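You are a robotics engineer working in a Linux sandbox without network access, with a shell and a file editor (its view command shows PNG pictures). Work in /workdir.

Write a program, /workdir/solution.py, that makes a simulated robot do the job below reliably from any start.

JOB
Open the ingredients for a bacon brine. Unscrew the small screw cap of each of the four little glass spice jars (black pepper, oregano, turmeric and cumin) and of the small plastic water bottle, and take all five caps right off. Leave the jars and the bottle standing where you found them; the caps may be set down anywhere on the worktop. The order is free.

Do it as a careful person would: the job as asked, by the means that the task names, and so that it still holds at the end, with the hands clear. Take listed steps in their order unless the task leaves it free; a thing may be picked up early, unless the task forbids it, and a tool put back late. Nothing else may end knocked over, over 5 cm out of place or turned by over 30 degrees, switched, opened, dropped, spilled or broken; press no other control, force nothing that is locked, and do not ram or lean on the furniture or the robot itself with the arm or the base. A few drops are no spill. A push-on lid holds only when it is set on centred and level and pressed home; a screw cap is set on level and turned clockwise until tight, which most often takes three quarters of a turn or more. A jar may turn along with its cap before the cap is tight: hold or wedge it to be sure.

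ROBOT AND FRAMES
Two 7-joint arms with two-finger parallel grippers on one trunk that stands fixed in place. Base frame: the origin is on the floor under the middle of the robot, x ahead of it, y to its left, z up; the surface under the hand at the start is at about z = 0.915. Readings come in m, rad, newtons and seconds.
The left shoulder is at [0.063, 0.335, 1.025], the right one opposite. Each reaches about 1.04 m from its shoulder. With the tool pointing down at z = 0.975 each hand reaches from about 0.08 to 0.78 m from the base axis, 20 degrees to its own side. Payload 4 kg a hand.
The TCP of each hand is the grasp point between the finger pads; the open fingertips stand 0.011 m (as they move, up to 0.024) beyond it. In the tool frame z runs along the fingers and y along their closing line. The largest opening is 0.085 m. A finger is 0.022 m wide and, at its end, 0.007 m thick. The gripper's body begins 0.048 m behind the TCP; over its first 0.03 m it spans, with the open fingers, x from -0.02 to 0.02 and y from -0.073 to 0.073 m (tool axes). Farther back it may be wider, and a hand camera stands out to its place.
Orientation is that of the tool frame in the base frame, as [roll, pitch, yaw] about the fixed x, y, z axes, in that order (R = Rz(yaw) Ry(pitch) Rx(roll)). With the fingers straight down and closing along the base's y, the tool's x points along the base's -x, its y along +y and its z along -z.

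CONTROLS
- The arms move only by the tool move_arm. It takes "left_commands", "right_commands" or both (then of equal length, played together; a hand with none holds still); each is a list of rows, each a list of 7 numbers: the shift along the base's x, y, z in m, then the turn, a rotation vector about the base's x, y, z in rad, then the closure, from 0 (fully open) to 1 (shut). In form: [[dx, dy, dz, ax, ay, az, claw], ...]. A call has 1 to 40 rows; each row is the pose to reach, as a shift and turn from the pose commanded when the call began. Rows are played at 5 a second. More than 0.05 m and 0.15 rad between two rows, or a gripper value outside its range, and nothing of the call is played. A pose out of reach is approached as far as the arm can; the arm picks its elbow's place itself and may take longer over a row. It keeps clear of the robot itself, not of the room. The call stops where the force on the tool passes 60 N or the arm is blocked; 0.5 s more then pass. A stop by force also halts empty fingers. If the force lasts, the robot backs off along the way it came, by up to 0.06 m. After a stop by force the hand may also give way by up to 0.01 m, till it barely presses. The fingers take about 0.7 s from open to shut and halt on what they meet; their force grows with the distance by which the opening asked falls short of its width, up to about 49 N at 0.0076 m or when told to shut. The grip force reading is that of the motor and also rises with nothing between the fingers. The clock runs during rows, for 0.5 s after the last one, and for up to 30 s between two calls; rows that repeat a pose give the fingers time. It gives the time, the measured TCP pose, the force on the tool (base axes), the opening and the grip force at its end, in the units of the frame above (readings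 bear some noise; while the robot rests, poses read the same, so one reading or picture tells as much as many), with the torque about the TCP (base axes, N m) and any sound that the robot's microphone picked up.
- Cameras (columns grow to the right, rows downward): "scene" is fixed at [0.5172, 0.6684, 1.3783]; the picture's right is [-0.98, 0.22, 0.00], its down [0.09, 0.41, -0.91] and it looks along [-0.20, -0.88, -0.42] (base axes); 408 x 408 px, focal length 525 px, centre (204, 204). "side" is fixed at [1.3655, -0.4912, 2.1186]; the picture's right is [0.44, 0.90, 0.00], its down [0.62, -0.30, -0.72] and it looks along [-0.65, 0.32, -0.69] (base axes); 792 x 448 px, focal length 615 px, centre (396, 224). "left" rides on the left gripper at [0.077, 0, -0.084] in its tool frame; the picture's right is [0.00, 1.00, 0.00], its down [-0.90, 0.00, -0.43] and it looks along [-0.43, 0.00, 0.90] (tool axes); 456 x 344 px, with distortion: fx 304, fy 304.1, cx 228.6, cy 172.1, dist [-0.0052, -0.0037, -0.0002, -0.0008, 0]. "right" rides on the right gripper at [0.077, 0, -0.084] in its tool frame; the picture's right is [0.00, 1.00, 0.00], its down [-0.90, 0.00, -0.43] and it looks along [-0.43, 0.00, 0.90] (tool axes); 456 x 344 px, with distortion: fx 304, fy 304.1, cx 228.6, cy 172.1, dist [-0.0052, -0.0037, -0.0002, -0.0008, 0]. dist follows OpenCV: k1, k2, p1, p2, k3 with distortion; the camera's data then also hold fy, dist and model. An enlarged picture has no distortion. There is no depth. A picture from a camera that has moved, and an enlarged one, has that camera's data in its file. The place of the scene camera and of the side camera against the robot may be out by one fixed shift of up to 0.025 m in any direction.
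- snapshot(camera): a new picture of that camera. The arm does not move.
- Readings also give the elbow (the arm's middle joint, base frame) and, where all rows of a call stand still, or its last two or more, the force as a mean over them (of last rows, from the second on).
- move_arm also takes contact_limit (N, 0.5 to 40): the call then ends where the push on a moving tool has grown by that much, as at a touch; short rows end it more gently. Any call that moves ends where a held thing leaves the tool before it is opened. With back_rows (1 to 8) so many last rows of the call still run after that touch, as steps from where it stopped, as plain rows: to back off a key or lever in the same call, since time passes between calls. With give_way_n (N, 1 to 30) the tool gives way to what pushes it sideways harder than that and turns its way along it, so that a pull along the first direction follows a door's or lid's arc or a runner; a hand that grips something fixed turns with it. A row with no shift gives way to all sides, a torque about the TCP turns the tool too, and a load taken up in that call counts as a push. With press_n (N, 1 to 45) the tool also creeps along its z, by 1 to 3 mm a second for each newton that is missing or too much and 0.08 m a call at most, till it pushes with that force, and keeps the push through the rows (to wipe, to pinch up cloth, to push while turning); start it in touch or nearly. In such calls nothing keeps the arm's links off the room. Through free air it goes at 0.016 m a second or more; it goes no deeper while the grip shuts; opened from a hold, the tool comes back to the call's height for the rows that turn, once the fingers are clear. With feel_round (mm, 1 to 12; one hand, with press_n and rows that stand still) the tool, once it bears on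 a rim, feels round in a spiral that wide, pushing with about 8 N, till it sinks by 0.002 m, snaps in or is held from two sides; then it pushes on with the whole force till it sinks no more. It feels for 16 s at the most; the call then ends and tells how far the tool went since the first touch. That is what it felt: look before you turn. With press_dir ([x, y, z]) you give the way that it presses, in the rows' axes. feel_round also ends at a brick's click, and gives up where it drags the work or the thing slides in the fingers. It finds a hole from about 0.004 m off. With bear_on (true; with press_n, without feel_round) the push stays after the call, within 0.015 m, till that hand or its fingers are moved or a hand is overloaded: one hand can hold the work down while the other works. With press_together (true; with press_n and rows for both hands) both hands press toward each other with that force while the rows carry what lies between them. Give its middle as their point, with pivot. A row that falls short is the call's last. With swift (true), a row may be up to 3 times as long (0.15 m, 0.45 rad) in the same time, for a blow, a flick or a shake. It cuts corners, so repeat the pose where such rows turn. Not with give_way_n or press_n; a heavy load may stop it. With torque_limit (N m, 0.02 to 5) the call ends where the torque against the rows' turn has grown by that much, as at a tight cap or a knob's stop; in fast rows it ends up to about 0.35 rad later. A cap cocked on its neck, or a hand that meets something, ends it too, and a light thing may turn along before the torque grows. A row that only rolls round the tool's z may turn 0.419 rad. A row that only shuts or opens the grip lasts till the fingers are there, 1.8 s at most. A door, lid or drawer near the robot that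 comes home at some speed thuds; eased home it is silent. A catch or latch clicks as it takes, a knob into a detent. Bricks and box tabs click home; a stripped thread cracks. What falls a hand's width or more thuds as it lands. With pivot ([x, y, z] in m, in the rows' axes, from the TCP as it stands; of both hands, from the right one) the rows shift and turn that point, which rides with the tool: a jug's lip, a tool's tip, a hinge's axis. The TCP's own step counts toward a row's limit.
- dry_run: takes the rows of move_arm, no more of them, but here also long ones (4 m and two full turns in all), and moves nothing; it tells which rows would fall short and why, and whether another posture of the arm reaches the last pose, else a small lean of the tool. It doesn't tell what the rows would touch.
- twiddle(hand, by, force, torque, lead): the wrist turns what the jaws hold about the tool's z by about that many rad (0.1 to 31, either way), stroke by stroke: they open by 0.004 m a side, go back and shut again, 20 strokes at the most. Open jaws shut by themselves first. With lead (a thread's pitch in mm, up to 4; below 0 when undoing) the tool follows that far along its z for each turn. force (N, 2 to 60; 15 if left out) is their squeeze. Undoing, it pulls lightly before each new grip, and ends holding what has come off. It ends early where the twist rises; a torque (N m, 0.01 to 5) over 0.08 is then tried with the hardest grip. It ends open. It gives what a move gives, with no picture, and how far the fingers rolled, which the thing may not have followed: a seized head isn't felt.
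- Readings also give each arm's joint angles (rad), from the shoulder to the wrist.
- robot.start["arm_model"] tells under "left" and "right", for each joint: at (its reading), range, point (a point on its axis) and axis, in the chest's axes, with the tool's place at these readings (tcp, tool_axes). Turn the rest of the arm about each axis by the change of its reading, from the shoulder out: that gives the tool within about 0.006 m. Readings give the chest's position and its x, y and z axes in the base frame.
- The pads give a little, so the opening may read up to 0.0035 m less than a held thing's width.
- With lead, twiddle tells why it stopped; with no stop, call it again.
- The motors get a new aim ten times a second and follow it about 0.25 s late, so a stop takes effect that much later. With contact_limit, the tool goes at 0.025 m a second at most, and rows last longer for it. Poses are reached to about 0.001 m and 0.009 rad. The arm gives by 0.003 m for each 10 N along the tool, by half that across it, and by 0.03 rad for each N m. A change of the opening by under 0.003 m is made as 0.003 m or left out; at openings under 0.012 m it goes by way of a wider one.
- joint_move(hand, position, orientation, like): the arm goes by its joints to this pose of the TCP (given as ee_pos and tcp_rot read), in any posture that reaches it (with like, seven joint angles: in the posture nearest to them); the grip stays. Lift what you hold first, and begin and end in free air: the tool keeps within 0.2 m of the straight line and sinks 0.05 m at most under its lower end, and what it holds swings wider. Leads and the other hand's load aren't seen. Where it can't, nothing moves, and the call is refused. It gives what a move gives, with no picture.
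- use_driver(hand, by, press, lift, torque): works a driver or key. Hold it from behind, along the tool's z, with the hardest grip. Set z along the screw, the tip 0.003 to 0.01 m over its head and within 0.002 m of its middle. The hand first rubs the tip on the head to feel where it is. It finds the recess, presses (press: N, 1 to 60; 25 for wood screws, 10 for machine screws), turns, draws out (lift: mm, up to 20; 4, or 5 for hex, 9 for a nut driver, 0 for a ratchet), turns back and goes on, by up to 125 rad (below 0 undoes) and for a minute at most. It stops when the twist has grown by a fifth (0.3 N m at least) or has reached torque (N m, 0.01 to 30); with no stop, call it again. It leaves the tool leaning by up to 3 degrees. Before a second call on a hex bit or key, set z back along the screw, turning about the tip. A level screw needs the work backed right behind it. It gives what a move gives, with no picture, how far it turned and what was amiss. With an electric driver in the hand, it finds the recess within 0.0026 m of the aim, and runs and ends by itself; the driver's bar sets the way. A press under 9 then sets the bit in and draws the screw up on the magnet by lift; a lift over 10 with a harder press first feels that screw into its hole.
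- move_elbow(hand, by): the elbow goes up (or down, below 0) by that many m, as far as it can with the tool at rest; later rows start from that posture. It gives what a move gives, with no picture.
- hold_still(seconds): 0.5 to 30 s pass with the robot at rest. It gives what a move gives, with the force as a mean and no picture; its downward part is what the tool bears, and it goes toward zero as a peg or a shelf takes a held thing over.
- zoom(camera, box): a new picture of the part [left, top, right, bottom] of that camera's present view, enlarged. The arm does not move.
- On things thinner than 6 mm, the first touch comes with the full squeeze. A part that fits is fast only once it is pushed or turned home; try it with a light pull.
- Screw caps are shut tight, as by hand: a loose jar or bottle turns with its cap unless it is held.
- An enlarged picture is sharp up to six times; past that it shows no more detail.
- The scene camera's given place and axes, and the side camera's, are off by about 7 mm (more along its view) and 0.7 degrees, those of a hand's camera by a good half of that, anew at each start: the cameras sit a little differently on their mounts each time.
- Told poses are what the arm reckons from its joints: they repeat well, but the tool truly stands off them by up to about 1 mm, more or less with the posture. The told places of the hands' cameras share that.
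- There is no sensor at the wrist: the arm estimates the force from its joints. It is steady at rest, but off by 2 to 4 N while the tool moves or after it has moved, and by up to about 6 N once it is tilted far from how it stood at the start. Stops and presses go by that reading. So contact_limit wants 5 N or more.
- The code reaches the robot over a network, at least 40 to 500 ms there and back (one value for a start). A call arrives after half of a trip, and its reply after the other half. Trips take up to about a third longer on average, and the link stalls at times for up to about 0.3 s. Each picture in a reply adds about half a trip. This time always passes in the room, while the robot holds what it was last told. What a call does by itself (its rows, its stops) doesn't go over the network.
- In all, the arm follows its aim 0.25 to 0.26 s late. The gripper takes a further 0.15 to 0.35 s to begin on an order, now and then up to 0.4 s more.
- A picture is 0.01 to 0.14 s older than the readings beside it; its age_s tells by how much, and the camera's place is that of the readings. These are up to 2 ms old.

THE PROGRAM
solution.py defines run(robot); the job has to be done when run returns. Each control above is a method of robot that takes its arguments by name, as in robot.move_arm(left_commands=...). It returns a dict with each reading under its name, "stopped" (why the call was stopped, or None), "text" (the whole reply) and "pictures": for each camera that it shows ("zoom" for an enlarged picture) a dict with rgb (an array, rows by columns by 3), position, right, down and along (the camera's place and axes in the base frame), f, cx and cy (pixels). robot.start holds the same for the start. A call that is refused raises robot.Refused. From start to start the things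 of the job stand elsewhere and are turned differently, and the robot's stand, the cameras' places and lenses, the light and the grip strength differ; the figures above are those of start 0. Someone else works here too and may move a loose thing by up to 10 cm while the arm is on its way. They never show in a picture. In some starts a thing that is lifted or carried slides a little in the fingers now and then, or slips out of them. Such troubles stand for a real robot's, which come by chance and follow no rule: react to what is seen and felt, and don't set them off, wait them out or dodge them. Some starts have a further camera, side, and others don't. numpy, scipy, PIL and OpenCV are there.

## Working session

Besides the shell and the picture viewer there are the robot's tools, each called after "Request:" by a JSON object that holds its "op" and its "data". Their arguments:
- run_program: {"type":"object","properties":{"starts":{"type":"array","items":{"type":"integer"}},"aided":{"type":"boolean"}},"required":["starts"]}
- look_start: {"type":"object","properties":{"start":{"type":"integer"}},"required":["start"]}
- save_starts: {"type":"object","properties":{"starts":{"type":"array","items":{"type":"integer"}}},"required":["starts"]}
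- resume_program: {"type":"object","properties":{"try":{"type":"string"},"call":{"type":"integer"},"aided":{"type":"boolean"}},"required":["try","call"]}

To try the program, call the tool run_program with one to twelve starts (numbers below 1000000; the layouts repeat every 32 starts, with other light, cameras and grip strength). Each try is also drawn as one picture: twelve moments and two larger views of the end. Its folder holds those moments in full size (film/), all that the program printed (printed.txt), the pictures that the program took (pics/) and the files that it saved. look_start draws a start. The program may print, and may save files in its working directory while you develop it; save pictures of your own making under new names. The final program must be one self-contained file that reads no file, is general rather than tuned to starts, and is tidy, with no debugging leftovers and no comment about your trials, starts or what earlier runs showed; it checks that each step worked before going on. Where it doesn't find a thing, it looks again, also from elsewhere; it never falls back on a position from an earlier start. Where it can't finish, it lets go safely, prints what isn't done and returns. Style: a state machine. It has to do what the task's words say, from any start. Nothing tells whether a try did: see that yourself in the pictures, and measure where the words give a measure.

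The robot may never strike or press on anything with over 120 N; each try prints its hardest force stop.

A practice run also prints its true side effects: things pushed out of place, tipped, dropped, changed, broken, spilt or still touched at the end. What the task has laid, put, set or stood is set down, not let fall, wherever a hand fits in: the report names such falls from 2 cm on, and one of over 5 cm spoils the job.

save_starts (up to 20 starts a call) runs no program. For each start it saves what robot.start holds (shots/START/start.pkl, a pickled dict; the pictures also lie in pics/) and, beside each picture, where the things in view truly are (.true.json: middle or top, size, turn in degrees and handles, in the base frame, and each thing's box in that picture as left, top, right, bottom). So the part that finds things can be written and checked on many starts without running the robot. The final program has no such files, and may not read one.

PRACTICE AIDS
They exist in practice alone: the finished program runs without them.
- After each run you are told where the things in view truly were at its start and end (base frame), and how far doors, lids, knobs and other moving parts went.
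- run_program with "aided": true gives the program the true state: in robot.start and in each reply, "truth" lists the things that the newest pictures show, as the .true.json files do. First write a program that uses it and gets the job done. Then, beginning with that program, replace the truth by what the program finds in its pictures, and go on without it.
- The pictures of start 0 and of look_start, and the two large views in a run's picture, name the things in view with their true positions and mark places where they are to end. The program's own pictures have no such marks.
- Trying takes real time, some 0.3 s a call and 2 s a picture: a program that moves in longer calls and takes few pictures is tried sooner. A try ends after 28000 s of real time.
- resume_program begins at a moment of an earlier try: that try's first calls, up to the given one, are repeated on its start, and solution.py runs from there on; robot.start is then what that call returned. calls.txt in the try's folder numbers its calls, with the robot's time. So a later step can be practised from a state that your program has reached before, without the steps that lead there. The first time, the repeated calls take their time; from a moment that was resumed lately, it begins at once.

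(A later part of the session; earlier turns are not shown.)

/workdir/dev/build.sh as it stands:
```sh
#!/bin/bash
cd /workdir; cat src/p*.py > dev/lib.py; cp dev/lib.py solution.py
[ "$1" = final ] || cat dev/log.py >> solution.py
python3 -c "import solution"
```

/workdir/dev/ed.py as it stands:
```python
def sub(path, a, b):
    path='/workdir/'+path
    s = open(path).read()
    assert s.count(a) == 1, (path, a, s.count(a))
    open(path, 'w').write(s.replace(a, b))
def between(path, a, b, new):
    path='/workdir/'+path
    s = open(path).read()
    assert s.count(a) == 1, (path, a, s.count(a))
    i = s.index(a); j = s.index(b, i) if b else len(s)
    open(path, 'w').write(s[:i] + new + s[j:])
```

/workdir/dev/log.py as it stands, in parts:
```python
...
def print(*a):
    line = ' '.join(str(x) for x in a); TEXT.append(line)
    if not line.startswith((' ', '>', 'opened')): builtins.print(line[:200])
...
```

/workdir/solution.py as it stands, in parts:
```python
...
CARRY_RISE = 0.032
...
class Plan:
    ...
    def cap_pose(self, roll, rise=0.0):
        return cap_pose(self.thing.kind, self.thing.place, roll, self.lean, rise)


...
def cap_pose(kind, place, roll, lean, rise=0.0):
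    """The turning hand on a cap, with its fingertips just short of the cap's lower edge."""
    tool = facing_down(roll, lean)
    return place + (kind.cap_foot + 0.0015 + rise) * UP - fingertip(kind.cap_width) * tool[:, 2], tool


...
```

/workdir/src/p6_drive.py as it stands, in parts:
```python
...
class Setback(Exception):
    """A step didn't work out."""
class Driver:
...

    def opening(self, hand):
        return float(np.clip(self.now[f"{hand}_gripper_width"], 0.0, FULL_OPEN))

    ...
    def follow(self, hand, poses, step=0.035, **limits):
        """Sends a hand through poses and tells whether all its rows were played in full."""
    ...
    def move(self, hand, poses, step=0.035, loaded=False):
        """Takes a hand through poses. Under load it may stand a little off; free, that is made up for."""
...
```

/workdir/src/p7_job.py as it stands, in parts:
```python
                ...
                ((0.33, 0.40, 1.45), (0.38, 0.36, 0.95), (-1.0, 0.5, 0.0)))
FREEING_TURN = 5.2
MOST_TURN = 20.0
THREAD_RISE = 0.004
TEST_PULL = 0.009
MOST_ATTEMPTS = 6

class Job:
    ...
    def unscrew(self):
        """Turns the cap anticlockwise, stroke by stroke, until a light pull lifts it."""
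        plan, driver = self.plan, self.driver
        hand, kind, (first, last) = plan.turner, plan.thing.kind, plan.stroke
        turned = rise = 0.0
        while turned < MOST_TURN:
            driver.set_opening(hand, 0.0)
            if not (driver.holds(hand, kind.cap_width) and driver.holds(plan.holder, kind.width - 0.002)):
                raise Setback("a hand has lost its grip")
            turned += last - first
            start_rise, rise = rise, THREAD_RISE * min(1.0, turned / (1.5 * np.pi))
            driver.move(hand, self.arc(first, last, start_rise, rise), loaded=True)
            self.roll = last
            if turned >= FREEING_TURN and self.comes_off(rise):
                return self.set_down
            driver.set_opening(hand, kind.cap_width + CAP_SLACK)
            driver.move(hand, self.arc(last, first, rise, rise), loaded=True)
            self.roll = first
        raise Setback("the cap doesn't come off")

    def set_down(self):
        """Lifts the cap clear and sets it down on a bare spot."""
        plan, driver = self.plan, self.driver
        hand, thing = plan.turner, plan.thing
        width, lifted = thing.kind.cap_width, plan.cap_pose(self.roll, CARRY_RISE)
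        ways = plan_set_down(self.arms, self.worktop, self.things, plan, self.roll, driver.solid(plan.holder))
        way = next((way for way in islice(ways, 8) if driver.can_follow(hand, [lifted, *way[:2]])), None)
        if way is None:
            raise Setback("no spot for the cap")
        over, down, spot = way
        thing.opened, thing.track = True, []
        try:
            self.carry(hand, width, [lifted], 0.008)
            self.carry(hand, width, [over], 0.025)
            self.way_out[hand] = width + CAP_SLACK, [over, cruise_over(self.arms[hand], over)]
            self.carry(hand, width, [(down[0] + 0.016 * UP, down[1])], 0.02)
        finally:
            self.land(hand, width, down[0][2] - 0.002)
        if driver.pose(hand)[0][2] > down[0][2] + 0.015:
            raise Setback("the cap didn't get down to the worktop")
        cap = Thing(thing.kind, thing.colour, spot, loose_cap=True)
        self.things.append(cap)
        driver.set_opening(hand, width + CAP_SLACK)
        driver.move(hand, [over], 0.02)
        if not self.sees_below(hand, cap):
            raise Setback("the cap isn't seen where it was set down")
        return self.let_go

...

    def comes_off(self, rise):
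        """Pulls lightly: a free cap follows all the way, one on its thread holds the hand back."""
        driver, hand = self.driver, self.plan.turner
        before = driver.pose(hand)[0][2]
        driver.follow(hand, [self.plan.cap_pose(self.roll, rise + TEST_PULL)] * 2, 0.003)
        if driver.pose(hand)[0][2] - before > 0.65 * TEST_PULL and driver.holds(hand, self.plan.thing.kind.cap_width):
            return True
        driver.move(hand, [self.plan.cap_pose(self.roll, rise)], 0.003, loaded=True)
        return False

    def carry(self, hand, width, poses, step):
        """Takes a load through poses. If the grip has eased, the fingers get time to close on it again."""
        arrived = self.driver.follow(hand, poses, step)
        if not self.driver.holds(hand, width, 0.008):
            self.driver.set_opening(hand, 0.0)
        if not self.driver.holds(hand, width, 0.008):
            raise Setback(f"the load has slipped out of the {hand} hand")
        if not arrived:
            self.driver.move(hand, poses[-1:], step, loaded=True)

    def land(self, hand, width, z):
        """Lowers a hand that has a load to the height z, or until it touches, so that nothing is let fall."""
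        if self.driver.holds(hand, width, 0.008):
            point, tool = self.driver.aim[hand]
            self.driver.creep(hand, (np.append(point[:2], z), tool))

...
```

```bash
cd /workdir && for r in 323 211; do echo == $r; awk '/^> /{st=$2; print} /^    #/{ if (st=="unscrew" || st=="set_down") print} /^[a-z]/{print}' runs/013_start$r/log.txt | sed 's/ q \[.*EXTRA/ /; s/ q \[[^]]*\]//; s/\[.head pan[^]]*\].\]//' | cut -c1-120 | awk '/^>/{print; next} !/ n1 / {print}' | head -150; done
```

```text
== 323
> survey t=0 call 0
> choose t=63 call 23
> approach t=63 call 23
> hold t=91 call 42
> centre t=95 call 44
> unscrew t=110 call 55
    #57 115s move_ r n11 [0.4688, 0.0816, 1.0247] F [-1.9, 0.1, 2.2] Mz 0.04 w 0.0384 52.7   
    #59 119s move_ r n11 [0.4689, 0.0818, 1.0252] F [-2.0, 0.0, 0.2] Mz 0.1 w 0.0517 0.1   
    #61 124s move_ r n11 [0.4685, 0.0815, 1.0261] F [-2.1, 0.0, -1.7] Mz -0.01 w 0.0388 51.9   
    #62 125s move_ r n4 [0.4688, 0.0814, 1.0308] F [-2.0, 0.7, -13.4] Mz 0.11 w 0.0388 51.9   
    #63 126s move_ r n3 [0.4685, 0.0817, 1.0263] F [-1.7, -1.4, -1.0] Mz 0.19 w 0.0388 51.6   
    #65 130s move_ r n11 [0.4684, 0.082, 1.0265] F [-2.6, 0.8, -1.1] Mz 0.19 w 0.0513 0.1   
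    #67 135s move_ r n11 [0.4687, 0.082, 1.0274] F [-1.3, -1.3, 0.8] Mz 0.06 w 0.0388 51.6   
    #68 136s move_ r n5 [0.4684, 0.0814, 1.0322] F [-0.9, 3.2, -14.0] Mz -0.1 w 0.0388 52.2   
    #69 138s move_ r n4 [0.469, 0.0823, 1.0279] F [-1.5, -0.3, -1.7] Mz 0.17 w 0.0388 51.7   
    #71 142s move_ r n11 [0.469, 0.0819, 1.0275] F [-2.4, 0.3, -2.0] Mz 0.12 w 0.0517 0.0   
    #73 146s move_ r n11 [0.4685, 0.0819, 1.0281] F [-0.6, 0.0, 1.3] Mz 0.07 w 0.0388 52.9   
    #74 148s move_ r n4 [0.4681, 0.0819, 1.0371] F [-2.8, 1.3, -2.8] Mz 0.06 w 0.0388 52.9   
> set_down t=148 call 74
    #76 150s move_ r n3 [0.4683, 0.0819, 1.0555] F [-0.2, -0.6, -3.2] Mz 0.06 w 0.0388 52.7   
    #77 151s move_ r n5 [0.5455, 0.0169, 1.0563] F [-3.0, -1.0, -0.3] Mz 0.06 w 0.0388 52.9   
    #78 153s move_ r n6 [0.5449, 0.018, 0.9546] F [-3.0, -0.5, 2.5] Mz 0.09 w 0.0388 52.5   
    #79 154s move_ r n4 [0.5451, 0.0182, 0.9395] F [-0.8, 1.5, 7.2] Mz 0.14 w 0.0388 52.6   
    #81 158s move_ r n6 [0.5452, 0.0176, 1.056] F [-1.3, -1.2, -1.8] Mz 0.11 w 0.0509 0.1   
> let_go t=159 call 83
opened the green-capped spice jar at [0.47, 0.08]
> choose t=172 call 88
> approach t=172 call 88
> hold t=209 call 109
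> centre t=212 call 111
> unscrew t=227 call 122
    #124 231s move_ r n8 [0.3798, 0.1689, 1.0245] F [-3.0, -0.2, 0.2] Mz 0.18 w 0.0384 52.0   
    #126 234s move_ r n8 [0.3799, 0.169, 1.0252] F [-1.3, 0.5, -0.6] Mz 0.12 w 0.0513 0.0   
    #128 238s move_ r n8 [0.3801, 0.1688, 1.026] F [-1.2, 1.2, 0.4] Mz 0.1 w 0.0391 52.3   
    #129 240s move_ r n4 [0.3798, 0.1685, 1.0297] F [-3.1, 0.2, -12.6] Mz 0.04 w 0.0391 52.4   
    #130 241s move_ r n3 [0.3801, 0.1687, 1.0259] F [-2.1, 0.7, -1.7] Mz -0.01 w 0.0391 51.3   
    #132 245s move_ r n8 [0.38, 0.1684, 1.0259] F [-2.0, 0.3, -1.0] Mz 0.12 w 0.0509 0.0   
    #134 249s move_ r n8 [0.38, 0.1686, 1.0267] F [-2.0, -0.2, -2.3] Mz 0.04 w 0.0388 51.9   
    #135 250s move_ r n5 [0.38, 0.1688, 1.0308] F [-2.6, -1.5, -14.8] Mz 0.05 w 0.0388 51.3   
    #136 252s move_ r n4 [0.3799, 0.1691, 1.0266] F [-0.8, -2.1, -0.9] Mz -0.02 w 0.0388 51.5   
    #138 255s move_ r n8 [0.3796, 0.1689, 1.0264] F [-1.7, 0.1, -0.6] Mz -0.01 w 0.0509 0.0   
    #140 259s move_ r n8 [0.3798, 0.169, 1.0275] F [-1.0, 0.5, -0.1] Mz 0.02 w 0.0384 52.3   
    #141 260s move_ r n5 [0.3797, 0.169, 1.0315] F [-1.4, 0.4, -13.9] Mz -0.04 w 0.0384 52.6   
    #142 262s move_ r n4 [0.38, 0.1689, 1.0279] F [-2.6, 1.6, -1.4] Mz 0.03 w 0.0384 52.7   
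    #144 265s move_ r n8 [0.3798, 0.1691, 1.0276] F [-1.8, -0.3, -0.3] Mz 0.0 w 0.0513 0.0   
    #146 269s move_ r n8 [0.3798, 0.1693, 1.0283] F [-2.0, 1.2, 2.8] Mz 0.09 w 0.0391 52.2   
    #147 271s move_ r n4 [0.3798, 0.169, 1.037] F [0.5, -0.1, -1.8] Mz 0.01 w 0.0391 52.4   
> set_down t=271 call 147
    #149 274s move_ r n3 [0.3797, 0.1693, 1.0561] F [-2.9, 0.5, -1.3] Mz -0.03 w 0.0391 52.1   
    #150 275s move_ r n6 [0.4015, 0.0409, 1.0559] F [-1.6, -0.7, 1.6] Mz 0.06 w 0.0384 50.6   
    #151 277s move_ r n6 [0.4025, 0.0408, 0.9551] F [-2.0, -0.9, 0.3] Mz 0.09 w 0.0384 50.4   
    #152 279s move_ r n4 [0.4027, 0.0413, 0.9395] F [-3.4, -0.2, 3.5] Mz 0.14 w 0.0384 50.6  ['head pan, tilt: [-0.138, 
    #155 283s move_ r n6 [0.4019, 0.0402, 1.0565] F [-2.5, 1.9, -1.2] Mz 0.02 w 0.0505 0.0   
> let_go t=284 call 157
opened the yellow-capped spice jar at [0.38, 0.17]
> choose t=298 call 162
> approach t=298 call 162
> hold t=341 call 184
> centre t=344 call 186
> unscrew t=359 call 197
    #199 363s move_ l n11 [0.3707, -0.0581, 1.0256] F [-0.6, 0.2, 0.0] Mz 0.05 w 0.0391 53.3   
    #201 367s move_ l n11 [0.3707, -0.0578, 1.0247] F [-1.3, 0.2, -2.1] Mz -0.03 w 0.0509 0.2   
    #203 372s move_ l n11 [0.3705, -0.0579, 1.0266] F [-1.9, 0.3, -2.4] Mz -0.03 w 0.0388 52.1   
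    #204 374s move_ l n4 [0.3705, -0.0579, 1.0305] F [-2.8, 1.5, -13.9] Mz -0.06 w 0.0388 52.1   
    #205 375s move_ l n3 [0.3707, -0.0582, 1.0267] F [-2.5, 0.5, -0.9] Mz 0.07 w 0.0388 52.5   
    #207 379s move_ l n11 [0.3712, -0.0586, 1.0269] F [-0.8, -1.4, -0.8] Mz -0.02 w 0.0509 0.0   
    #209 383s move_ l n11 [0.3705, -0.0584, 1.0277] F [-2.2, 0.5, -1.2] Mz -0.09 w 0.0388 51.6   
    #210 385s move_ l n5 [0.3704, -0.0581, 1.0321] F [-2.4, -0.3, -14.4] Mz -0.01 w 0.0388 51.6   
    #211 386s move_ l n4 [0.3706, -0.0586, 1.0276] F [-1.5, 0.9, -2.7] Mz 0.07 w 0.0388 51.6   
    #213 390s move_ l n11 [0.371, -0.0577, 1.0278] F [-0.7, 0.1, -0.4] Mz 0.0 w 0.0517 0.1   
    #215 395s move_ l n11 [0.3707, -0.0579, 1.0285] F [-0.9, -0.6, -1.5] Mz 0.05 w 0.0384 51.7   
    #216 396s move_ l n4 [0.3707, -0.0581, 1.0373] F [-1.6, 0.0, 0.4] Mz -0.02 w 0.0384 51.7   
> set_down t=396 call 216
    #218 398s move_ l n3 [0.3708, -0.0579, 1.0561] F [-1.2, 1.6, -2.0] Mz -0.05 w 0.0384 51.1   
    #219 400s move_ l n6 [0.4648, -0.0245, 1.0557] F [-1.9, -0.8, 1.9] Mz 0.04 w 0.0384 51.7   
    #220 401s move_ l n6 [0.465, -0.0241, 0.9539] F [0.0, 1.6, 0.2] Mz 0.1 w 0.0384 52.0   
    #221 403s move_ l n4 [0.4651, -0.0244, 0.9397] F [-2.9, 2.7, 5.8] Mz 0.12 w 0.0384 51.2   
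    #223 406s move_ l n6 [0.4643, -0.0241, 1.0564] F [-1.5, 1.5, 1.0] Mz -0.07 w 0.0513 0.0   
> let_go t=407 call 225
opened the orange-capped spice jar at [0.37, -0.06]
> choose t=421 call 230
> approach t=421 call 230
> hold t=468 call 254
> centre t=472 call 256
> unscrew t=487 call 267
    #269 492s move_ r n11 [0.5606, -0.1247, 1.0252] F [-2.4, -0.5, 0.1] Mz 0.02 w 0.0391 52.2   
    #271 496s move_ r n11 [0.56, -0.1242, 1.0256] F [-1.4, -0.8, -1.8] Mz 0.13 w 0.0509 0.1   
    #273 500s move_ r n11 [0.5604, -0.1247, 1.0261] F [-3.4, -1.2, -1.6] Mz 0.05 w 0.0391 52.1   
    #274 502s move_ r n4 [0.5606, -0.125, 1.0314] F [-1.8, -2.7, -9.0] Mz 0.09 w 0.0391 52.1   
    #275 503s move_ r n3 [0.5601, -0.1249, 1.0261] F [-1.1, -1.7, -1.5] Mz 0.07 w 0.0391 52.2   
    #277 507s move_ r n11 [0.5603, -0.1238, 1.0261] F [-1.2, -0.7, -2.8] Mz 0.04 w 0.0509 0.1   
    #279 511s move_ r n11 [0.5608, -0.1243, 1.027] F [-3.9, -1.0, -1.9] Mz -0.1 w 0.0391 51.6   
    #280 514s move_ r n5 [0.5605, -0.1239, 1.0358] F [-0.5, 1.8, -2.5] Mz 0.07 w 0.0388 52.4   
> set_down t=514 call 280
    #282 516s move_ r n3 [0.561, -0.1247, 1.0467] F [3.6, 1.1, -17.5] Mz -0.02 w 0.0388 53.1   
    #283 519s move_ r n6 [0.5772, -0.0257, 1.0559] F [-3.1, -1.4, -1.5] Mz 0.07 w 0.0384 52.4   
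    #284 520s move_ r n6 [0.5777, -0.0261, 0.9557] F [-2.9, 0.7, -1.7] Mz 0.07 w 0.0384 52.7   
    #285 522s move_ r n4 [0.5777, -0.0264, 0.9522] F [-2.6, 0.9, 1.7] Mz 0.14 w 0.0384 52.6  ['head pan, tilt: [-0.138, 
    #287 524s move_ r n6 [0.577, -0.0247, 1.0556] F [-1.7, 0.0, -0.9] Mz 0.08 w 0.0505 0.2   
> let_go t=526 call 289
opened the yellow-capped spice jar at [0.56, -0.12]
> choose t=538 call 294
> approach t=538 call 294
approach: the yellow-capped spice jar at [0.56, -0.12] has moved
> recover t=574 call 314
> survey t=579 call 317
> choose t=682 call 363
> approach t=682 call 363
> hold t=718 call 383
> centre t=722 call 385
> unscrew t=739 call 396
    #398 744s move_ r n13 [0.4954, -0.3114, 1.144] F [-1.0, 0.0, -1.8] Mz 0.04 w 0.0315 52.6   
    #400 748s move_ r n13 [0.4955, -0.311, 1.1442] F [-1.8, -0.8, 0.8] Mz 0.21 w 0.0445 0.2   
    #402 753s move_ r n13 [0.4962, -0.3114, 1.1457] F [-3.1, 0.0, -0.5] Mz 0.02 w 0.0315 52.8   
    #403 754s move_ r n5 [0.4955, -0.3116, 1.1513] F [-2.5, 2.5, -12.2] Mz 0.18 w 0.0315 52.3   
    #404 756s move_ r n4 [0.4958, -0.3113, 1.1457] F [-2.8, -1.3, -2.7] Mz 0.14 w 0.0315 52.2   
    #406 760s move_ r n13 [0.4961, -0.3113, 1.1462] F [-1.9, 0.4, -1.7] Mz 0.01 w 0.0445 0.0   
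    #408 765s move_ r n13 [0.496, -0.3116, 1.147] F [-1.2, 0.9, 0.7] Mz 0.11 w 0.0315 52.6   
    #409 766s move_ r n5 [0.4957, -0.3116, 1.1554] F [-1.8, 0.2, -3.3] Mz 0.08 w 0.0315 52.8   
> set_down t=766 call 409
    #411 768s move_ r n3 [0.4955, -0.3117, 1.1751] F [-1.3, 0.0, -3.3] Mz 0.11 w 0.0315 52.4   
    #412 770s move_ r n4 [0.5138, -0.4107, 1.1745] F [-0.6, 2.6, -2.1] Mz 0.01 w 0.0315 52.6   
    #413 772s move_ r n11 [0.5131, -0.4105, 0.9548] F [-1.7, -0.3, 1.7] Mz 0.13 w 0.0315 52.6   
    #414 774s move_ r n4 [0.5134, -0.4105, 0.9403] F [-0.5, 0.6, 5.8] Mz 0.24 w 0.0315 52.8   
    #416 778s move_ r n12 [0.513, -0.41, 1.1747] F [0.0, 2.5, -0.2] Mz 0.13 w 0.0445 0.0   
> let_go t=780 call 418
opened the yellow-capped water bottle at [0.5, -0.31]
> choose t=790 call 423
> survey t=790 call 423
> choose t=893 call 468
> finish t=893 call 468
== 211
> survey t=0 call 0
> choose t=62 call 23
> approach t=62 call 23
> hold t=94 call 42
> centre t=97 call 44
> unscrew t=112 call 55
    #57 115s move_ r n6 [0.6523, -0.0419, 1.0242] F [0.4, -2.7, -1.1] Mz 0.05 w 0.0387 47.2  
    #59 118s move_ r n6 [0.651, -0.038, 1.0239] F [1.3, -0.9, -0.6] Mz 0.09 w 0.0507 0.0  
    #61 122s move_ r n6 [0.6524, -0.0418, 1.025] F [1.7, -3.4, -0.5] Mz 0.02 w 0.0387 48.2  
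    #63 124s move_ r n6 [0.6514, -0.0381, 1.0247] F [1.7, -0.3, -1.0] Mz 0.11 w 0.0507 0.0  
    #65 128s move_ r n6 [0.6525, -0.0419, 1.0253] F [2.0, -2.6, -0.6] Mz -0.04 w 0.0387 47.8  
    #66 129s move_ r n4 [0.6532, -0.0422, 1.0296] F [2.8, -3.4, -8.5] Mz 0.01 w 0.0387 47.9  
    #67 130s move_ r n3 [0.6527, -0.0414, 1.0253] F [2.3, -4.1, -2.9] Mz 0.08 w 0.0387 47.6  
    #69 133s move_ r n6 [0.6511, -0.0385, 1.0251] F [2.4, -0.4, -0.8] Mz -0.02 w 0.0507 0.1  
    #71 137s move_ r n6 [0.6523, -0.042, 1.0257] F [2.6, -0.9, -1.7] Mz 0.05 w 0.0387 47.3  
    #72 138s move_ r n4 [0.6523, -0.0422, 1.0296] F [3.2, -2.2, -7.9] Mz 0.12 w 0.0387 47.5  
    #73 139s move_ r n3 [0.6524, -0.0419, 1.0258] F [1.5, -3.5, -0.9] Mz 0.18 w 0.0387 47.4  
    #75 142s move_ r n6 [0.6511, -0.0382, 1.0258] F [1.9, -0.4, 0.2] Mz 0.12 w 0.0507 0.2  
    #77 146s move_ r n6 [0.6523, -0.0419, 1.0264] F [2.1, -2.7, 0.7] Mz 0.04 w 0.0384 47.2  
    #78 147s move_ r n5 [0.6528, -0.0421, 1.0303] F [1.6, -3.2, -7.0] Mz 0.04 w 0.0384 47.4  
    #79 149s move_ r n4 [0.6525, -0.0418, 1.0265] F [2.0, -2.1, -1.2] Mz 0.04 w 0.0384 47.7  
    #81 152s move_ r n6 [0.6508, -0.0379, 1.0265] F [1.4, -1.5, -1.1] Mz 0.09 w 0.0516 0.0  
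    #83 155s move_ r n6 [0.6522, -0.0419, 1.027] F [2.2, -3.2, 0.6] Mz 0.04 w 0.0393 48.6  
    #84 156s move_ r n5 [0.653, -0.0421, 1.0305] F [2.4, -4.4, -7.6] Mz 0.01 w 0.0393 48.0  
    #85 158s move_ r n4 [0.6523, -0.0419, 1.0275] F [1.6, -4.2, -0.5] Mz 0.12 w 0.0393 47.5  
    #87 160s move_ r n6 [0.6515, -0.038, 1.0267] F [2.2, -0.8, -1.2] Mz 0.01 w 0.0507 0.0  
    #89 164s move_ r n6 [0.652, -0.0417, 1.0277] F [1.6, -3.2, -0.5] Mz 0.16 w 0.0387 47.2  
    #90 165s move_ r n4 [0.6524, -0.0414, 1.0364] F [0.4, -1.9, -1.4] Mz 0.05 w 0.0387 46.9  
> set_down t=165 call 90
    #92 167s move_ r n3 [0.6525, -0.0411, 1.0552] F [0.2, 0.2, -1.1] Mz 0.18 w 0.0387 46.7  
    #93 169s move_ r n6 [0.7281, -0.1025, 1.0556] F [0.9, -0.2, -1.1] Mz 0.01 w 0.0387 47.1  
    #94 171s move_ r n6 [0.7282, -0.1017, 0.9544] F [2.0, -0.4, -0.6] Mz -0.06 w 0.0387 47.3  
    #95 172s move_ r n4 [0.7283, -0.1021, 0.9397] F [0.9, -0.5, 3.0] Mz 0.05 w 0.0387 47.0  
    #97 175s move_ r n6 [0.7277, -0.1022, 1.0548] F [1.5, -1.1, -1.2] Mz 0.04 w 0.0516 0.1  
> let_go t=176 call 99
opened the yellow-capped spice jar at [0.66, -0.04]
> choose t=189 call 104
> approach t=189 call 104
> hold t=227 call 125
> centre t=230 call 127
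> unscrew t=244 call 138
    #140 248s move_ l n6 [0.6779, 0.0495, 1.0245] F [-0.7, -1.9, 1.7] Mz 0.01 w 0.0393 48.0  
    #142 250s move_ l n6 [0.6797, 0.0529, 1.0234] F [1.1, -1.3, 0.3] Mz 0.1 w 0.0507 0.0  
    #144 254s move_ l n6 [0.6776, 0.0494, 1.0252] F [-1.7, -0.8, 2.0] Mz -0.1 w 0.0384 46.9  
    #146 257s move_ l n6 [0.6802, 0.0526, 1.0248] F [-0.2, -0.3, 1.9] Mz -0.02 w 0.0516 0.1  
    #148 261s move_ l n6 [0.678, 0.0496, 1.0253] F [0.3, -2.5, 1.6] Mz 0.15 w 0.0387 47.1  
    #149 262s move_ l n4 [0.6782, 0.0495, 1.0311] F [-0.1, -2.9, -8.1] Mz 0.14 w 0.0387 47.4  
    #150 263s move_ l n3 [0.6782, 0.0494, 1.0255] F [-1.4, -4.0, -1.6] Mz 0.08 w 0.0387 47.3  
    #152 266s move_ l n6 [0.6801, 0.0534, 1.0249] F [0.7, -0.2, 0.6] Mz -0.11 w 0.0507 0.1  
    #154 270s move_ l n6 [0.6778, 0.0494, 1.0258] F [0.0, -0.9, 0.1] Mz -0.07 w 0.0387 46.7  
    #155 271s move_ l n4 [0.6782, 0.0496, 1.0311] F [1.7, -1.8, -9.0] Mz -0.19 w 0.0387 46.8  
    #156 272s move_ l n3 [0.6782, 0.0493, 1.0261] F [-2.1, -1.8, -2.4] Mz 0.18 w 0.0387 47.2  
    #158 276s move_ l n6 [0.6801, 0.0532, 1.0263] F [1.2, -0.9, 0.8] Mz 0.2 w 0.0507 0.0  
    #160 279s move_ l n6 [0.678, 0.0492, 1.0269] F [0.0, -2.7, 1.7] Mz -0.03 w 0.0387 47.8  
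    #161 280s move_ l n5 [0.6782, 0.0492, 1.0314] F [-0.7, -2.5, -6.7] Mz 0.02 w 0.0387 47.9  
    #162 282s move_ l n4 [0.6777, 0.0492, 1.0273] F [-2.2, -2.8, -0.6] Mz 0.2 w 0.0387 48.1  
    #164 285s move_ l n6 [0.68, 0.0531, 1.0259] F [1.6, -2.9, 2.1] Mz 0.21 w 0.0507 0.0  
    #166 288s move_ l n6 [0.6779, 0.0497, 1.0277] F [-1.4, -2.6, 1.5] Mz -0.05 w 0.0393 46.6  
    #167 290s move_ l n5 [0.6781, 0.0493, 1.0327] F [-0.5, -2.3, -8.8] Mz -0.05 w 0.0393 47.1  
    #168 291s move_ l n4 [0.6778, 0.0492, 1.0277] F [-1.8, -2.1, -0.3] Mz 0.03 w 0.0393 46.9  
    #170 294s move_ l n6 [0.6801, 0.0528, 1.0264] F [1.1, 0.3, 0.5] Mz 0.04 w 0.0507 0.2  
    #172 297s move_ l n6 [0.6777, 0.0496, 1.0278] F [0.3, -2.1, -0.4] Mz 0.04 w 0.0384 47.5  
    #173 299s move_ l n4 [0.6782, 0.0499, 1.0364] F [0.4, -1.1, -0.8] Mz -0.08 w 0.0384 48.5  
> set_down t=299 call 173
    #175 302s move_ l n3 [0.6782, 0.0503, 1.0552] F [1.8, -1.7, -0.1] Mz -0.12 w 0.0384 47.5  
    #176 305s move_ l n10 [0.5297, -0.0741, 1.0553] F [2.2, -1.0, 1.6] Mz 0.07 w 0.0384 48.1  
    #177 306s move_ l n6 [0.5296, -0.0745, 0.9539] F [0.0, -0.8, 1.5] Mz 0.27 w 0.0384 48.2  
    #178 308s move_ l n4 [0.5297, -0.0747, 0.9397] F [0.1, 0.0, 7.2] Mz 0.03 w 0.0384 47.3  
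    #180 311s move_ l n6 [0.5288, -0.0748, 1.0551] F [-0.8, -1.9, -1.0] Mz 0.08 w 0.0513 0.2  
> let_go t=312 call 182
opened the orange-capped spice jar at [0.68, 0.05]
> choose t=325 call 187
> approach t=325 call 187
> hold t=358 call 207
> centre t=361 call 209
> unscrew t=379 call 220
    #222 383s move_ l n11 [0.6764, 0.2064, 1.025] F [-1.1, -2.7, -1.1] Mz -0.1 w 0.0387 48.2  
    #224 387s move_ l n11 [0.6769, 0.2071, 1.0252] F [-1.2, -2.5, -1.3] Mz 0.12 w 0.0507 0.2  
    #226 392s move_ l n11 [0.6765, 0.2064, 1.026] F [1.0, -3.0, -0.6] Mz -0.1 w 0.0393 47.3  
    #227 393s move_ l n4 [0.6773, 0.2065, 1.0323] F [0.5, -1.6, -7.2] Mz -0.03 w 0.0393 47.6  
> set_down t=393 call 227
    #229 395s move_ l n3 [0.6783, 0.2066, 1.0442] F [2.7, -2.6, -18.6] Mz -0.05 w 0.0393 46.9  
    #230 397s move_ l n5 [0.6869, 0.2453, 1.0455] F [-0.1, -3.2, -2.5] Mz -0.1 w 0.0393 47.3  ['stops so far: 1', 'stopp
    #231 399s move_ l n3 [0.6877, 0.2674, 1.0501] F [1.6, -1.9, -1.4] Mz -0.01 w 0.0393 47.0  ['stops so far: 2', 'stopp
    #232 400s move_ l n23 [0.6875, 0.2676, 1.0423] F [-0.1, -2.2, 0.4] Mz -0.05 w 0.0393 47.0  ['stops so far: 2', "stop
    #233 402s move_ l n22 [0.6865, 0.2677, 1.0375] F [0.4, -3.1, 1.5] Mz -0.01 w 0.0393 47.2  ['stops so far: 2', "stopp
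    #234 403s move_ l n21 [0.687, 0.2672, 1.0298] F [-0.2, -2.4, 1.1] Mz -0.2 w 0.0393 47.4  ['stops so far: 2', "stoppe
set_down: the left hand didn't get where it was sent (stopped in row 3 (left hand): the arm was blocked; the commanded p
> recover t=403 call 234
> survey t=418 call 239
> choose t=532 call 286
> approach t=532 call 286
> hold t=566 call 307
> centre t=570 call 309
> unscrew t=586 call 320
    #322 591s move_ l n11 [0.538, 0.3582, 1.0254] F [-0.4, -2.9, -0.6] Mz -0.09 w 0.0387 47.2  ['stops so far: 2'] 
    #324 595s move_ l n11 [0.5384, 0.3594, 1.0251] F [1.7, -1.8, -0.9] Mz 0.01 w 0.0507 0.0  ['stops so far: 2'] 
    #326 599s move_ l n11 [0.5386, 0.3589, 1.026] F [0.5, -2.3, -0.2] Mz -0.04 w 0.0387 47.6  ['stops so far: 2'] 
    #327 601s move_ l n4 [0.5385, 0.3592, 1.033] F [0.8, -1.1, -7.8] Mz -0.18 w 0.0387 46.6  ['stops so far: 2'] 
> set_down t=601 call 327
    #329 602s move_ l n3 [0.5386, 0.3591, 1.0475] F [2.7, -0.8, -21.8] Mz -0.08 w 0.0387 46.8  ['stops so far: 2'] 
    #330 604s move_ l n4 [0.595, 0.3564, 1.0508] F [-1.3, 0.1, -2.7] Mz -0.14 w 0.0399 47.5  ['stops so far: 3', 'stoppe
    #331 605s move_ l n2 [0.6132, 0.3511, 1.0517] F [-23.7, -8.4, -3.9] Mz -0.48 w 0.0399 47.6  ['stops so far: 3'] 
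    #332 606s move_ l n24 [0.613, 0.3511, 1.044] F [1.4, 0.3, -3.7] Mz 0.03 w 0.0399 47.8  ['stops so far: 3', "stopped 
    #333 608s move_ l n23 [0.6132, 0.3513, 1.0376] F [0.9, -1.3, -0.6] Mz -0.24 w 0.0399 47.7  ['stops so far: 3', "stop
    #334 609s move_ l n21 [0.6146, 0.3514, 1.0297] F [0.0, -2.3, -0.7] Mz -0.05 w 0.0399 47.6  ['stops so far: 3', "stop
set_down: the left hand didn't get where it was sent (out of reach)
> recover t=609 call 334
> survey t=625 call 339
> choose t=737 call 386
> approach t=737 call 386
approach: the green-capped spice jar at [0.72, 0.29] has moved
> recover t=758 call 396
> survey t=761 call 397
> choose t=857 call 441
> approach t=857 call 441
approach: the green-capped spice jar at [0.72, 0.29] has moved
> recover t=877 call 451
> survey t=879 call 452
> choose t=975 call 496
> approach t=975 call 496
approach: the green-capped spice jar at [0.72, 0.29] has moved
> recover t=994 call 506
> survey t=997 call 507
> choose t=1092 call 551
> approach t=1092 call 551
approach: the green-capped spice jar at [0.72, 0.29] has moved
> recover t=1113 call 561
> survey t=1116 call 562
> choose t=1211 call 606
> approach t=1211 call 606
approach: the green-capped spice jar at [0.72, 0.29] has moved
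> recover t=1230 call 616
> survey t=1233 call 617
> choose t=1328 call 661
> approach t=1328 call 661
approach: the green-capped spice jar at [0.72, 0.29] has moved
> recover t=1349 call 671
> survey t=1351 call 672
> choose t=1446 call 716
> finish t=1446 call 716
```

View /workdir/runs/013_start211/film.png

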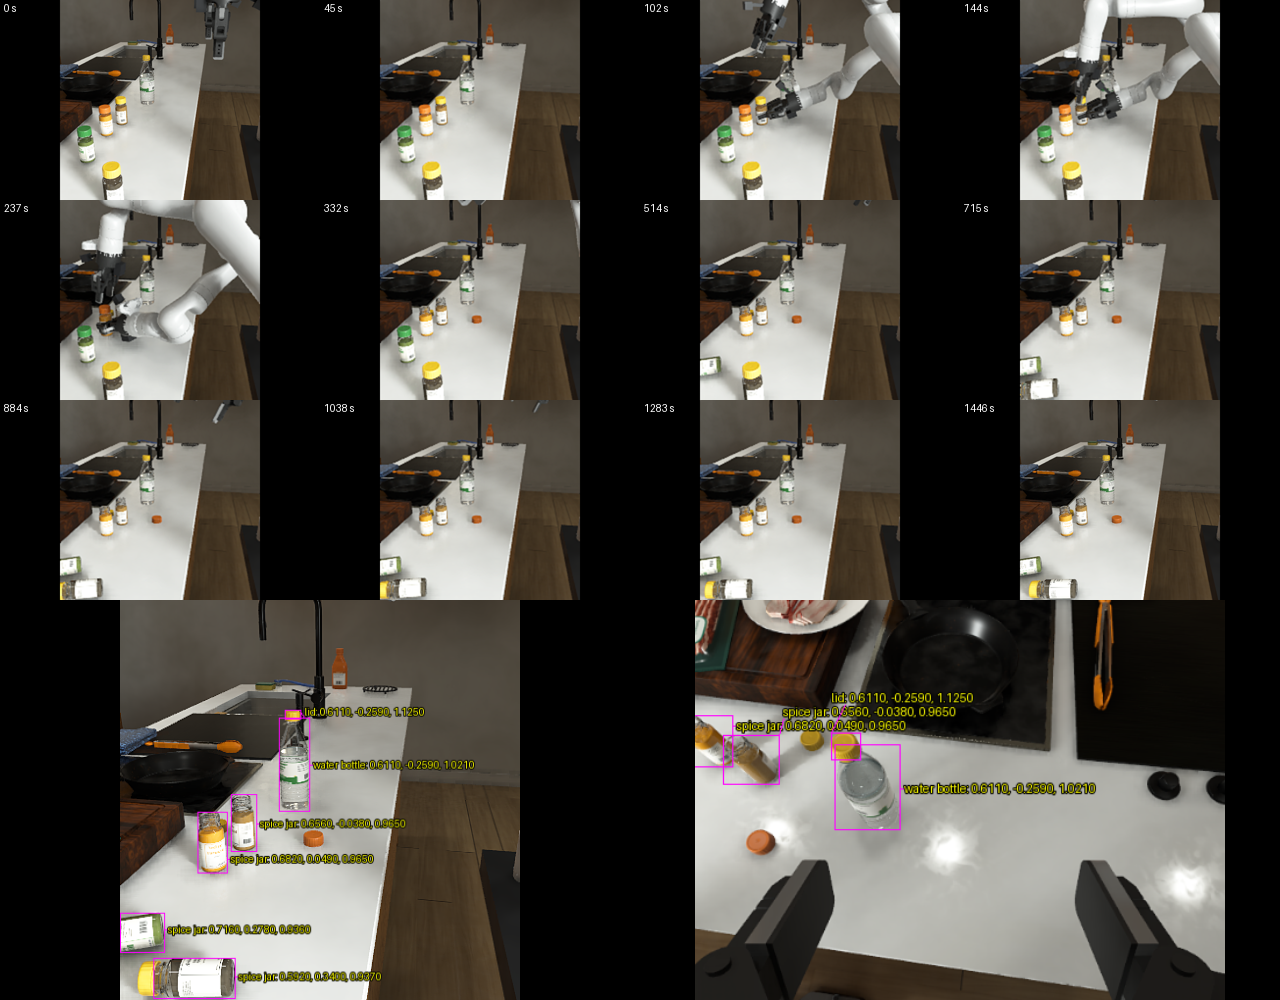

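```bash
cd /workdir && cat > dev/t19.py <<'E'
import re,glob,numpy as np
out=[]
for f in sorted(glob.glob('runs/0*/log.txt')):
    st=''; seq=[]; first=False
    for l in open(f).read().split('\n'):
        if l.startswith('>'):
            st=l.split()[1]; first=st=='set_down'
            if st=='unscrew': seq=[]
        m=re.match(r'\s+#(\d+) \d+s move_ (\w) n(\d+) \[(.*?)\] F \[(.*?)\] Mz (\S+) w (\S+) (\S+)',l)
        if not m: continue
        r=(int(m[1]),int(m[3]),np.array(eval(m[4])),np.array(eval(m[5])))
        if st=='unscrew': seq.append(r)
        if first and len(seq)>2:
            first=False
            out.append((round((seq[0][2][2]+0.032-r[2][2])*1000,1),round(r[3][2]-seq[-2][3][2],1),r[3][2],f[5:17],r[0]))
out.sort(reverse=True); print(len(out))
for o in out[:10]: print(*o)
out.sort(key=lambda o:o[1])
for o in out[:10]: print(*o)
E
python3 dev/t19.py
```

```text
283
12.1 -18.0 -18.6 013_start211 229
9.6 -15.6 -17.5 013_start323 282
8.8 -21.6 -21.8 013_start211 329
1.7 -0.6 -0.9 009_start121 224
1.6 -2.2 -0.7 012_start313 155
1.4 0.1 -0.1 009_start117 94
1.3 -3.0 0.9 012_start312 318
1.3 -4.0 -0.7 011_start303 381
1.3 -4.1 -2.9 011_start309 382
1.2 1.2 1.8 010_start202 220
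8.8 -21.6 -21.8 013_start211 329
12.1 -18.0 -18.6 013_start211 229
9.6 -15.6 -17.5 013_start323 282
0.3 -6.1 -0.3 009_start120 351
0.6 -4.7 -2.0 010_start211 104
0.5 -4.5 -3.2 013_start323 76
-0.7 -4.5 -0.9 007_start5/l 188
0.2 -4.3 -1.6 009_start114 140
1.2 -4.2 -1.9 009_start121 139
0.9 -4.2 -0.7 010_start219 320
```

```bash
cd /workdir && cat > /tmp/e.py <<'E'
import sys; sys.path.insert(0,'dev')
from ed import *
p='src/p7_job.py'
s=open(p).read()
a=s.index('    def comes_off(self, rise):'); b=s.index('    def carry(self, hand')
s=s[:a]+'''    def comes_off(self, rise):
        """Lifts the cap step by step: a free one follows, one on its thread holds the hand back with a force."""
        driver, hand = self.driver, self.plan.turner
        slack = driver.force(hand)[2]
        for lift in np.linspace(rise, CARRY_RISE, 4)[1:]:
            pose = self.plan.cap_pose(self.roll, lift)
            driver.follow(hand, [pose], 0.004)
            if slack - driver.force(hand)[2] > THREAD_PULL and pose[0][2] - driver.pose(hand)[0][2] > THREAD_LAG:
                driver.move(hand, [self.plan.cap_pose(self.roll, rise)], 0.004, loaded=True)
                return False
        return True

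'''+s[b:]
open(p,'w').write(s)
sub(p,'TEST_PULL = 0.009\n','THREAD_PULL = 6.0\nTHREAD_LAG = 0.003\n')
sub(p,'until a light pull lifts it."""','until it can be lifted off."""')
sub(p,'"""Lifts the cap clear and sets it down on a bare spot."""','"""Carries the lifted cap to a bare spot and sets it down."""')
sub(p,'''        if way is None:
            raise Setback("no spot for the cap")
''','''        if way is None:
            self.land(hand, width, plan.cap_pose(self.roll, THREAD_RISE)[0][2])
            raise Setback("no spot for the cap")
''')
sub('src/p6_drive.py','''    def opening(self, hand):''','''    def force(self, hand):
        return np.array(self.now[f"{hand}_wrist_force"])

    def opening(self, hand):''')
E
python3 /tmp/e.py && dev/build.sh && sed -i 's/^FREEING_TURN = 5.2/FREEING_TURN = 2.0/' solution.py
```

```text
(no output)
```

Request:
{"op": "run_program", "data": {"starts": [323,211,228]}}

```text
start 323: the program ran to its end; ended at 855 s after 452 calls; force stops 0; side effects: none; picture: runs/014_start323/film.png
truly, at the start (base frame, m): spice jar middle [0.37, -0.058, 0.965], turned -88.0 degrees; spice jar middle [0.38, 0.169, 0.965], turned 88.0 degrees; spice jar middle [0.469, 0.082, 0.965], turned -127.0 degrees; spice jar middle [0.561, -0.125, 0.965], turned 83.0 degrees; water bottle middle [0.496, -0.311, 1.021], turned -88.0 degrees; lid middle [0.38, 0.169, 1.009], turned 88.0 degrees; lid middle [0.496, -0.311, 1.125], turned -88.0 degrees; lid middle [0.469, 0.082, 1.009], turned -127.0 degrees; lid middle [0.37, -0.058, 1.009], turned -88.0 degrees; lid middle [0.561, -0.125, 1.009], turned 83.0 degrees
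truly, at the end (base frame, m): spice jar middle [0.37, -0.058, 0.965], turned -88.0 degrees; spice jar middle [0.38, 0.17, 0.965], turned 87.0 degrees; spice jar middle [0.469, 0.083, 0.965], turned -126.0 degrees; spice jar middle [0.561, -0.125, 0.965], turned 84.0 degrees; water bottle middle [0.496, -0.311, 1.021], turned -88.0 degrees; lid middle [0.514, -0.41, 0.921], turned -155.0 degrees
unscrew: the right hand didn't get where it was sent (out of reach)
All five caps are off and lie on the worktop.

start 211: the program ran to its end; ended at 718 s after 413 calls; force stops 0; side effects: none; picture: runs/014_start211/film.png
truly, at the start (base frame, m): spice jar middle [0.682, 0.049, 0.965], turned -139.0 degrees; spice jar middle [0.539, 0.357, 0.965], turned -67.0 degrees; spice jar middle [0.677, 0.206, 0.965], turned 148.0 degrees; spice jar middle [0.657, -0.04, 0.965], turned 119.0 degrees; water bottle middle [0.611, -0.259, 1.021], turned 135.0 degrees; lid middle [0.611, -0.259, 1.125], turned 135.0 degrees; lid middle [0.539, 0.357, 1.009], turned -67.0 degrees; lid middle [0.657, -0.04, 1.009], turned 119.0 degrees; lid middle [0.677, 0.206, 1.009], turned 148.0 degrees; lid middle [0.682, 0.049, 1.009], turned -139.0 degrees
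truly, at the end (base frame, m): spice jar middle [0.682, 0.049, 0.965], turned -137.0 degrees; spice jar middle [0.539, 0.359, 0.965], turned -65.0 degrees; spice jar middle [0.677, 0.207, 0.965], turned 148.0 degrees; spice jar middle [0.657, -0.038, 0.965], turned 123.0 degrees; water bottle middle [0.611, -0.259, 1.021], turned 136.0 degrees
truly, parts that move: disposer button slides from 0 (shut) to 6 (open) mm: -0 at the start, -0 to -0 on the way, -0 at the end
All five caps are off and lie on the worktop.

start 228: the program ran to its end; ended at 782 s after 410 calls; force stops 0; side effects: none; picture: runs/014_start228/film.png
truly, at the start (base frame, m): spice jar middle [0.631, -0.057, 0.965], turned -100.0 degrees; spice jar middle [0.432, 0.176, 0.965], turned 160.0 degrees; spice jar middle [0.604, 0.07, 0.965], turned 99.0 degrees; spice jar middle [0.591, -0.27, 0.965], turned -118.0 degrees; water bottle middle [0.53, -0.379, 1.021], turned -16.0 degrees; lid middle [0.432, 0.176, 1.009], turned 160.0 degrees; lid middle [0.53, -0.379, 1.125], turned -16.0 degrees; lid middle [0.604, 0.07, 1.009], turned 99.0 degrees; lid middle [0.591, -0.27, 1.009], turned -118.0 degrees; lid middle [0.631, -0.057, 1.009], turned -100.0 degrees
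truly, at the end (base frame, m): spice jar middle [0.631, -0.057, 0.965], turned -100.0 degrees; spice jar middle [0.432, 0.176, 0.965], turned 160.0 degrees; spice jar middle [0.604, 0.07, 0.965], turned 99.0 degrees; spice jar middle [0.591, -0.27, 0.965], turned -118.0 degrees; water bottle middle [0.53, -0.379, 1.021], turned -16.0 degrees
truly, parts that move: disposer button slides from 0 (shut) to 6 (open) mm: -0 at the start, -0 to -0 on the way, -0 at the end; soap pump slides from 0 (shut) to 14 (open) mm: -0 at the start, -0 to -0 on the way, -0 at the end
All five caps are off and lie on the worktop.
```

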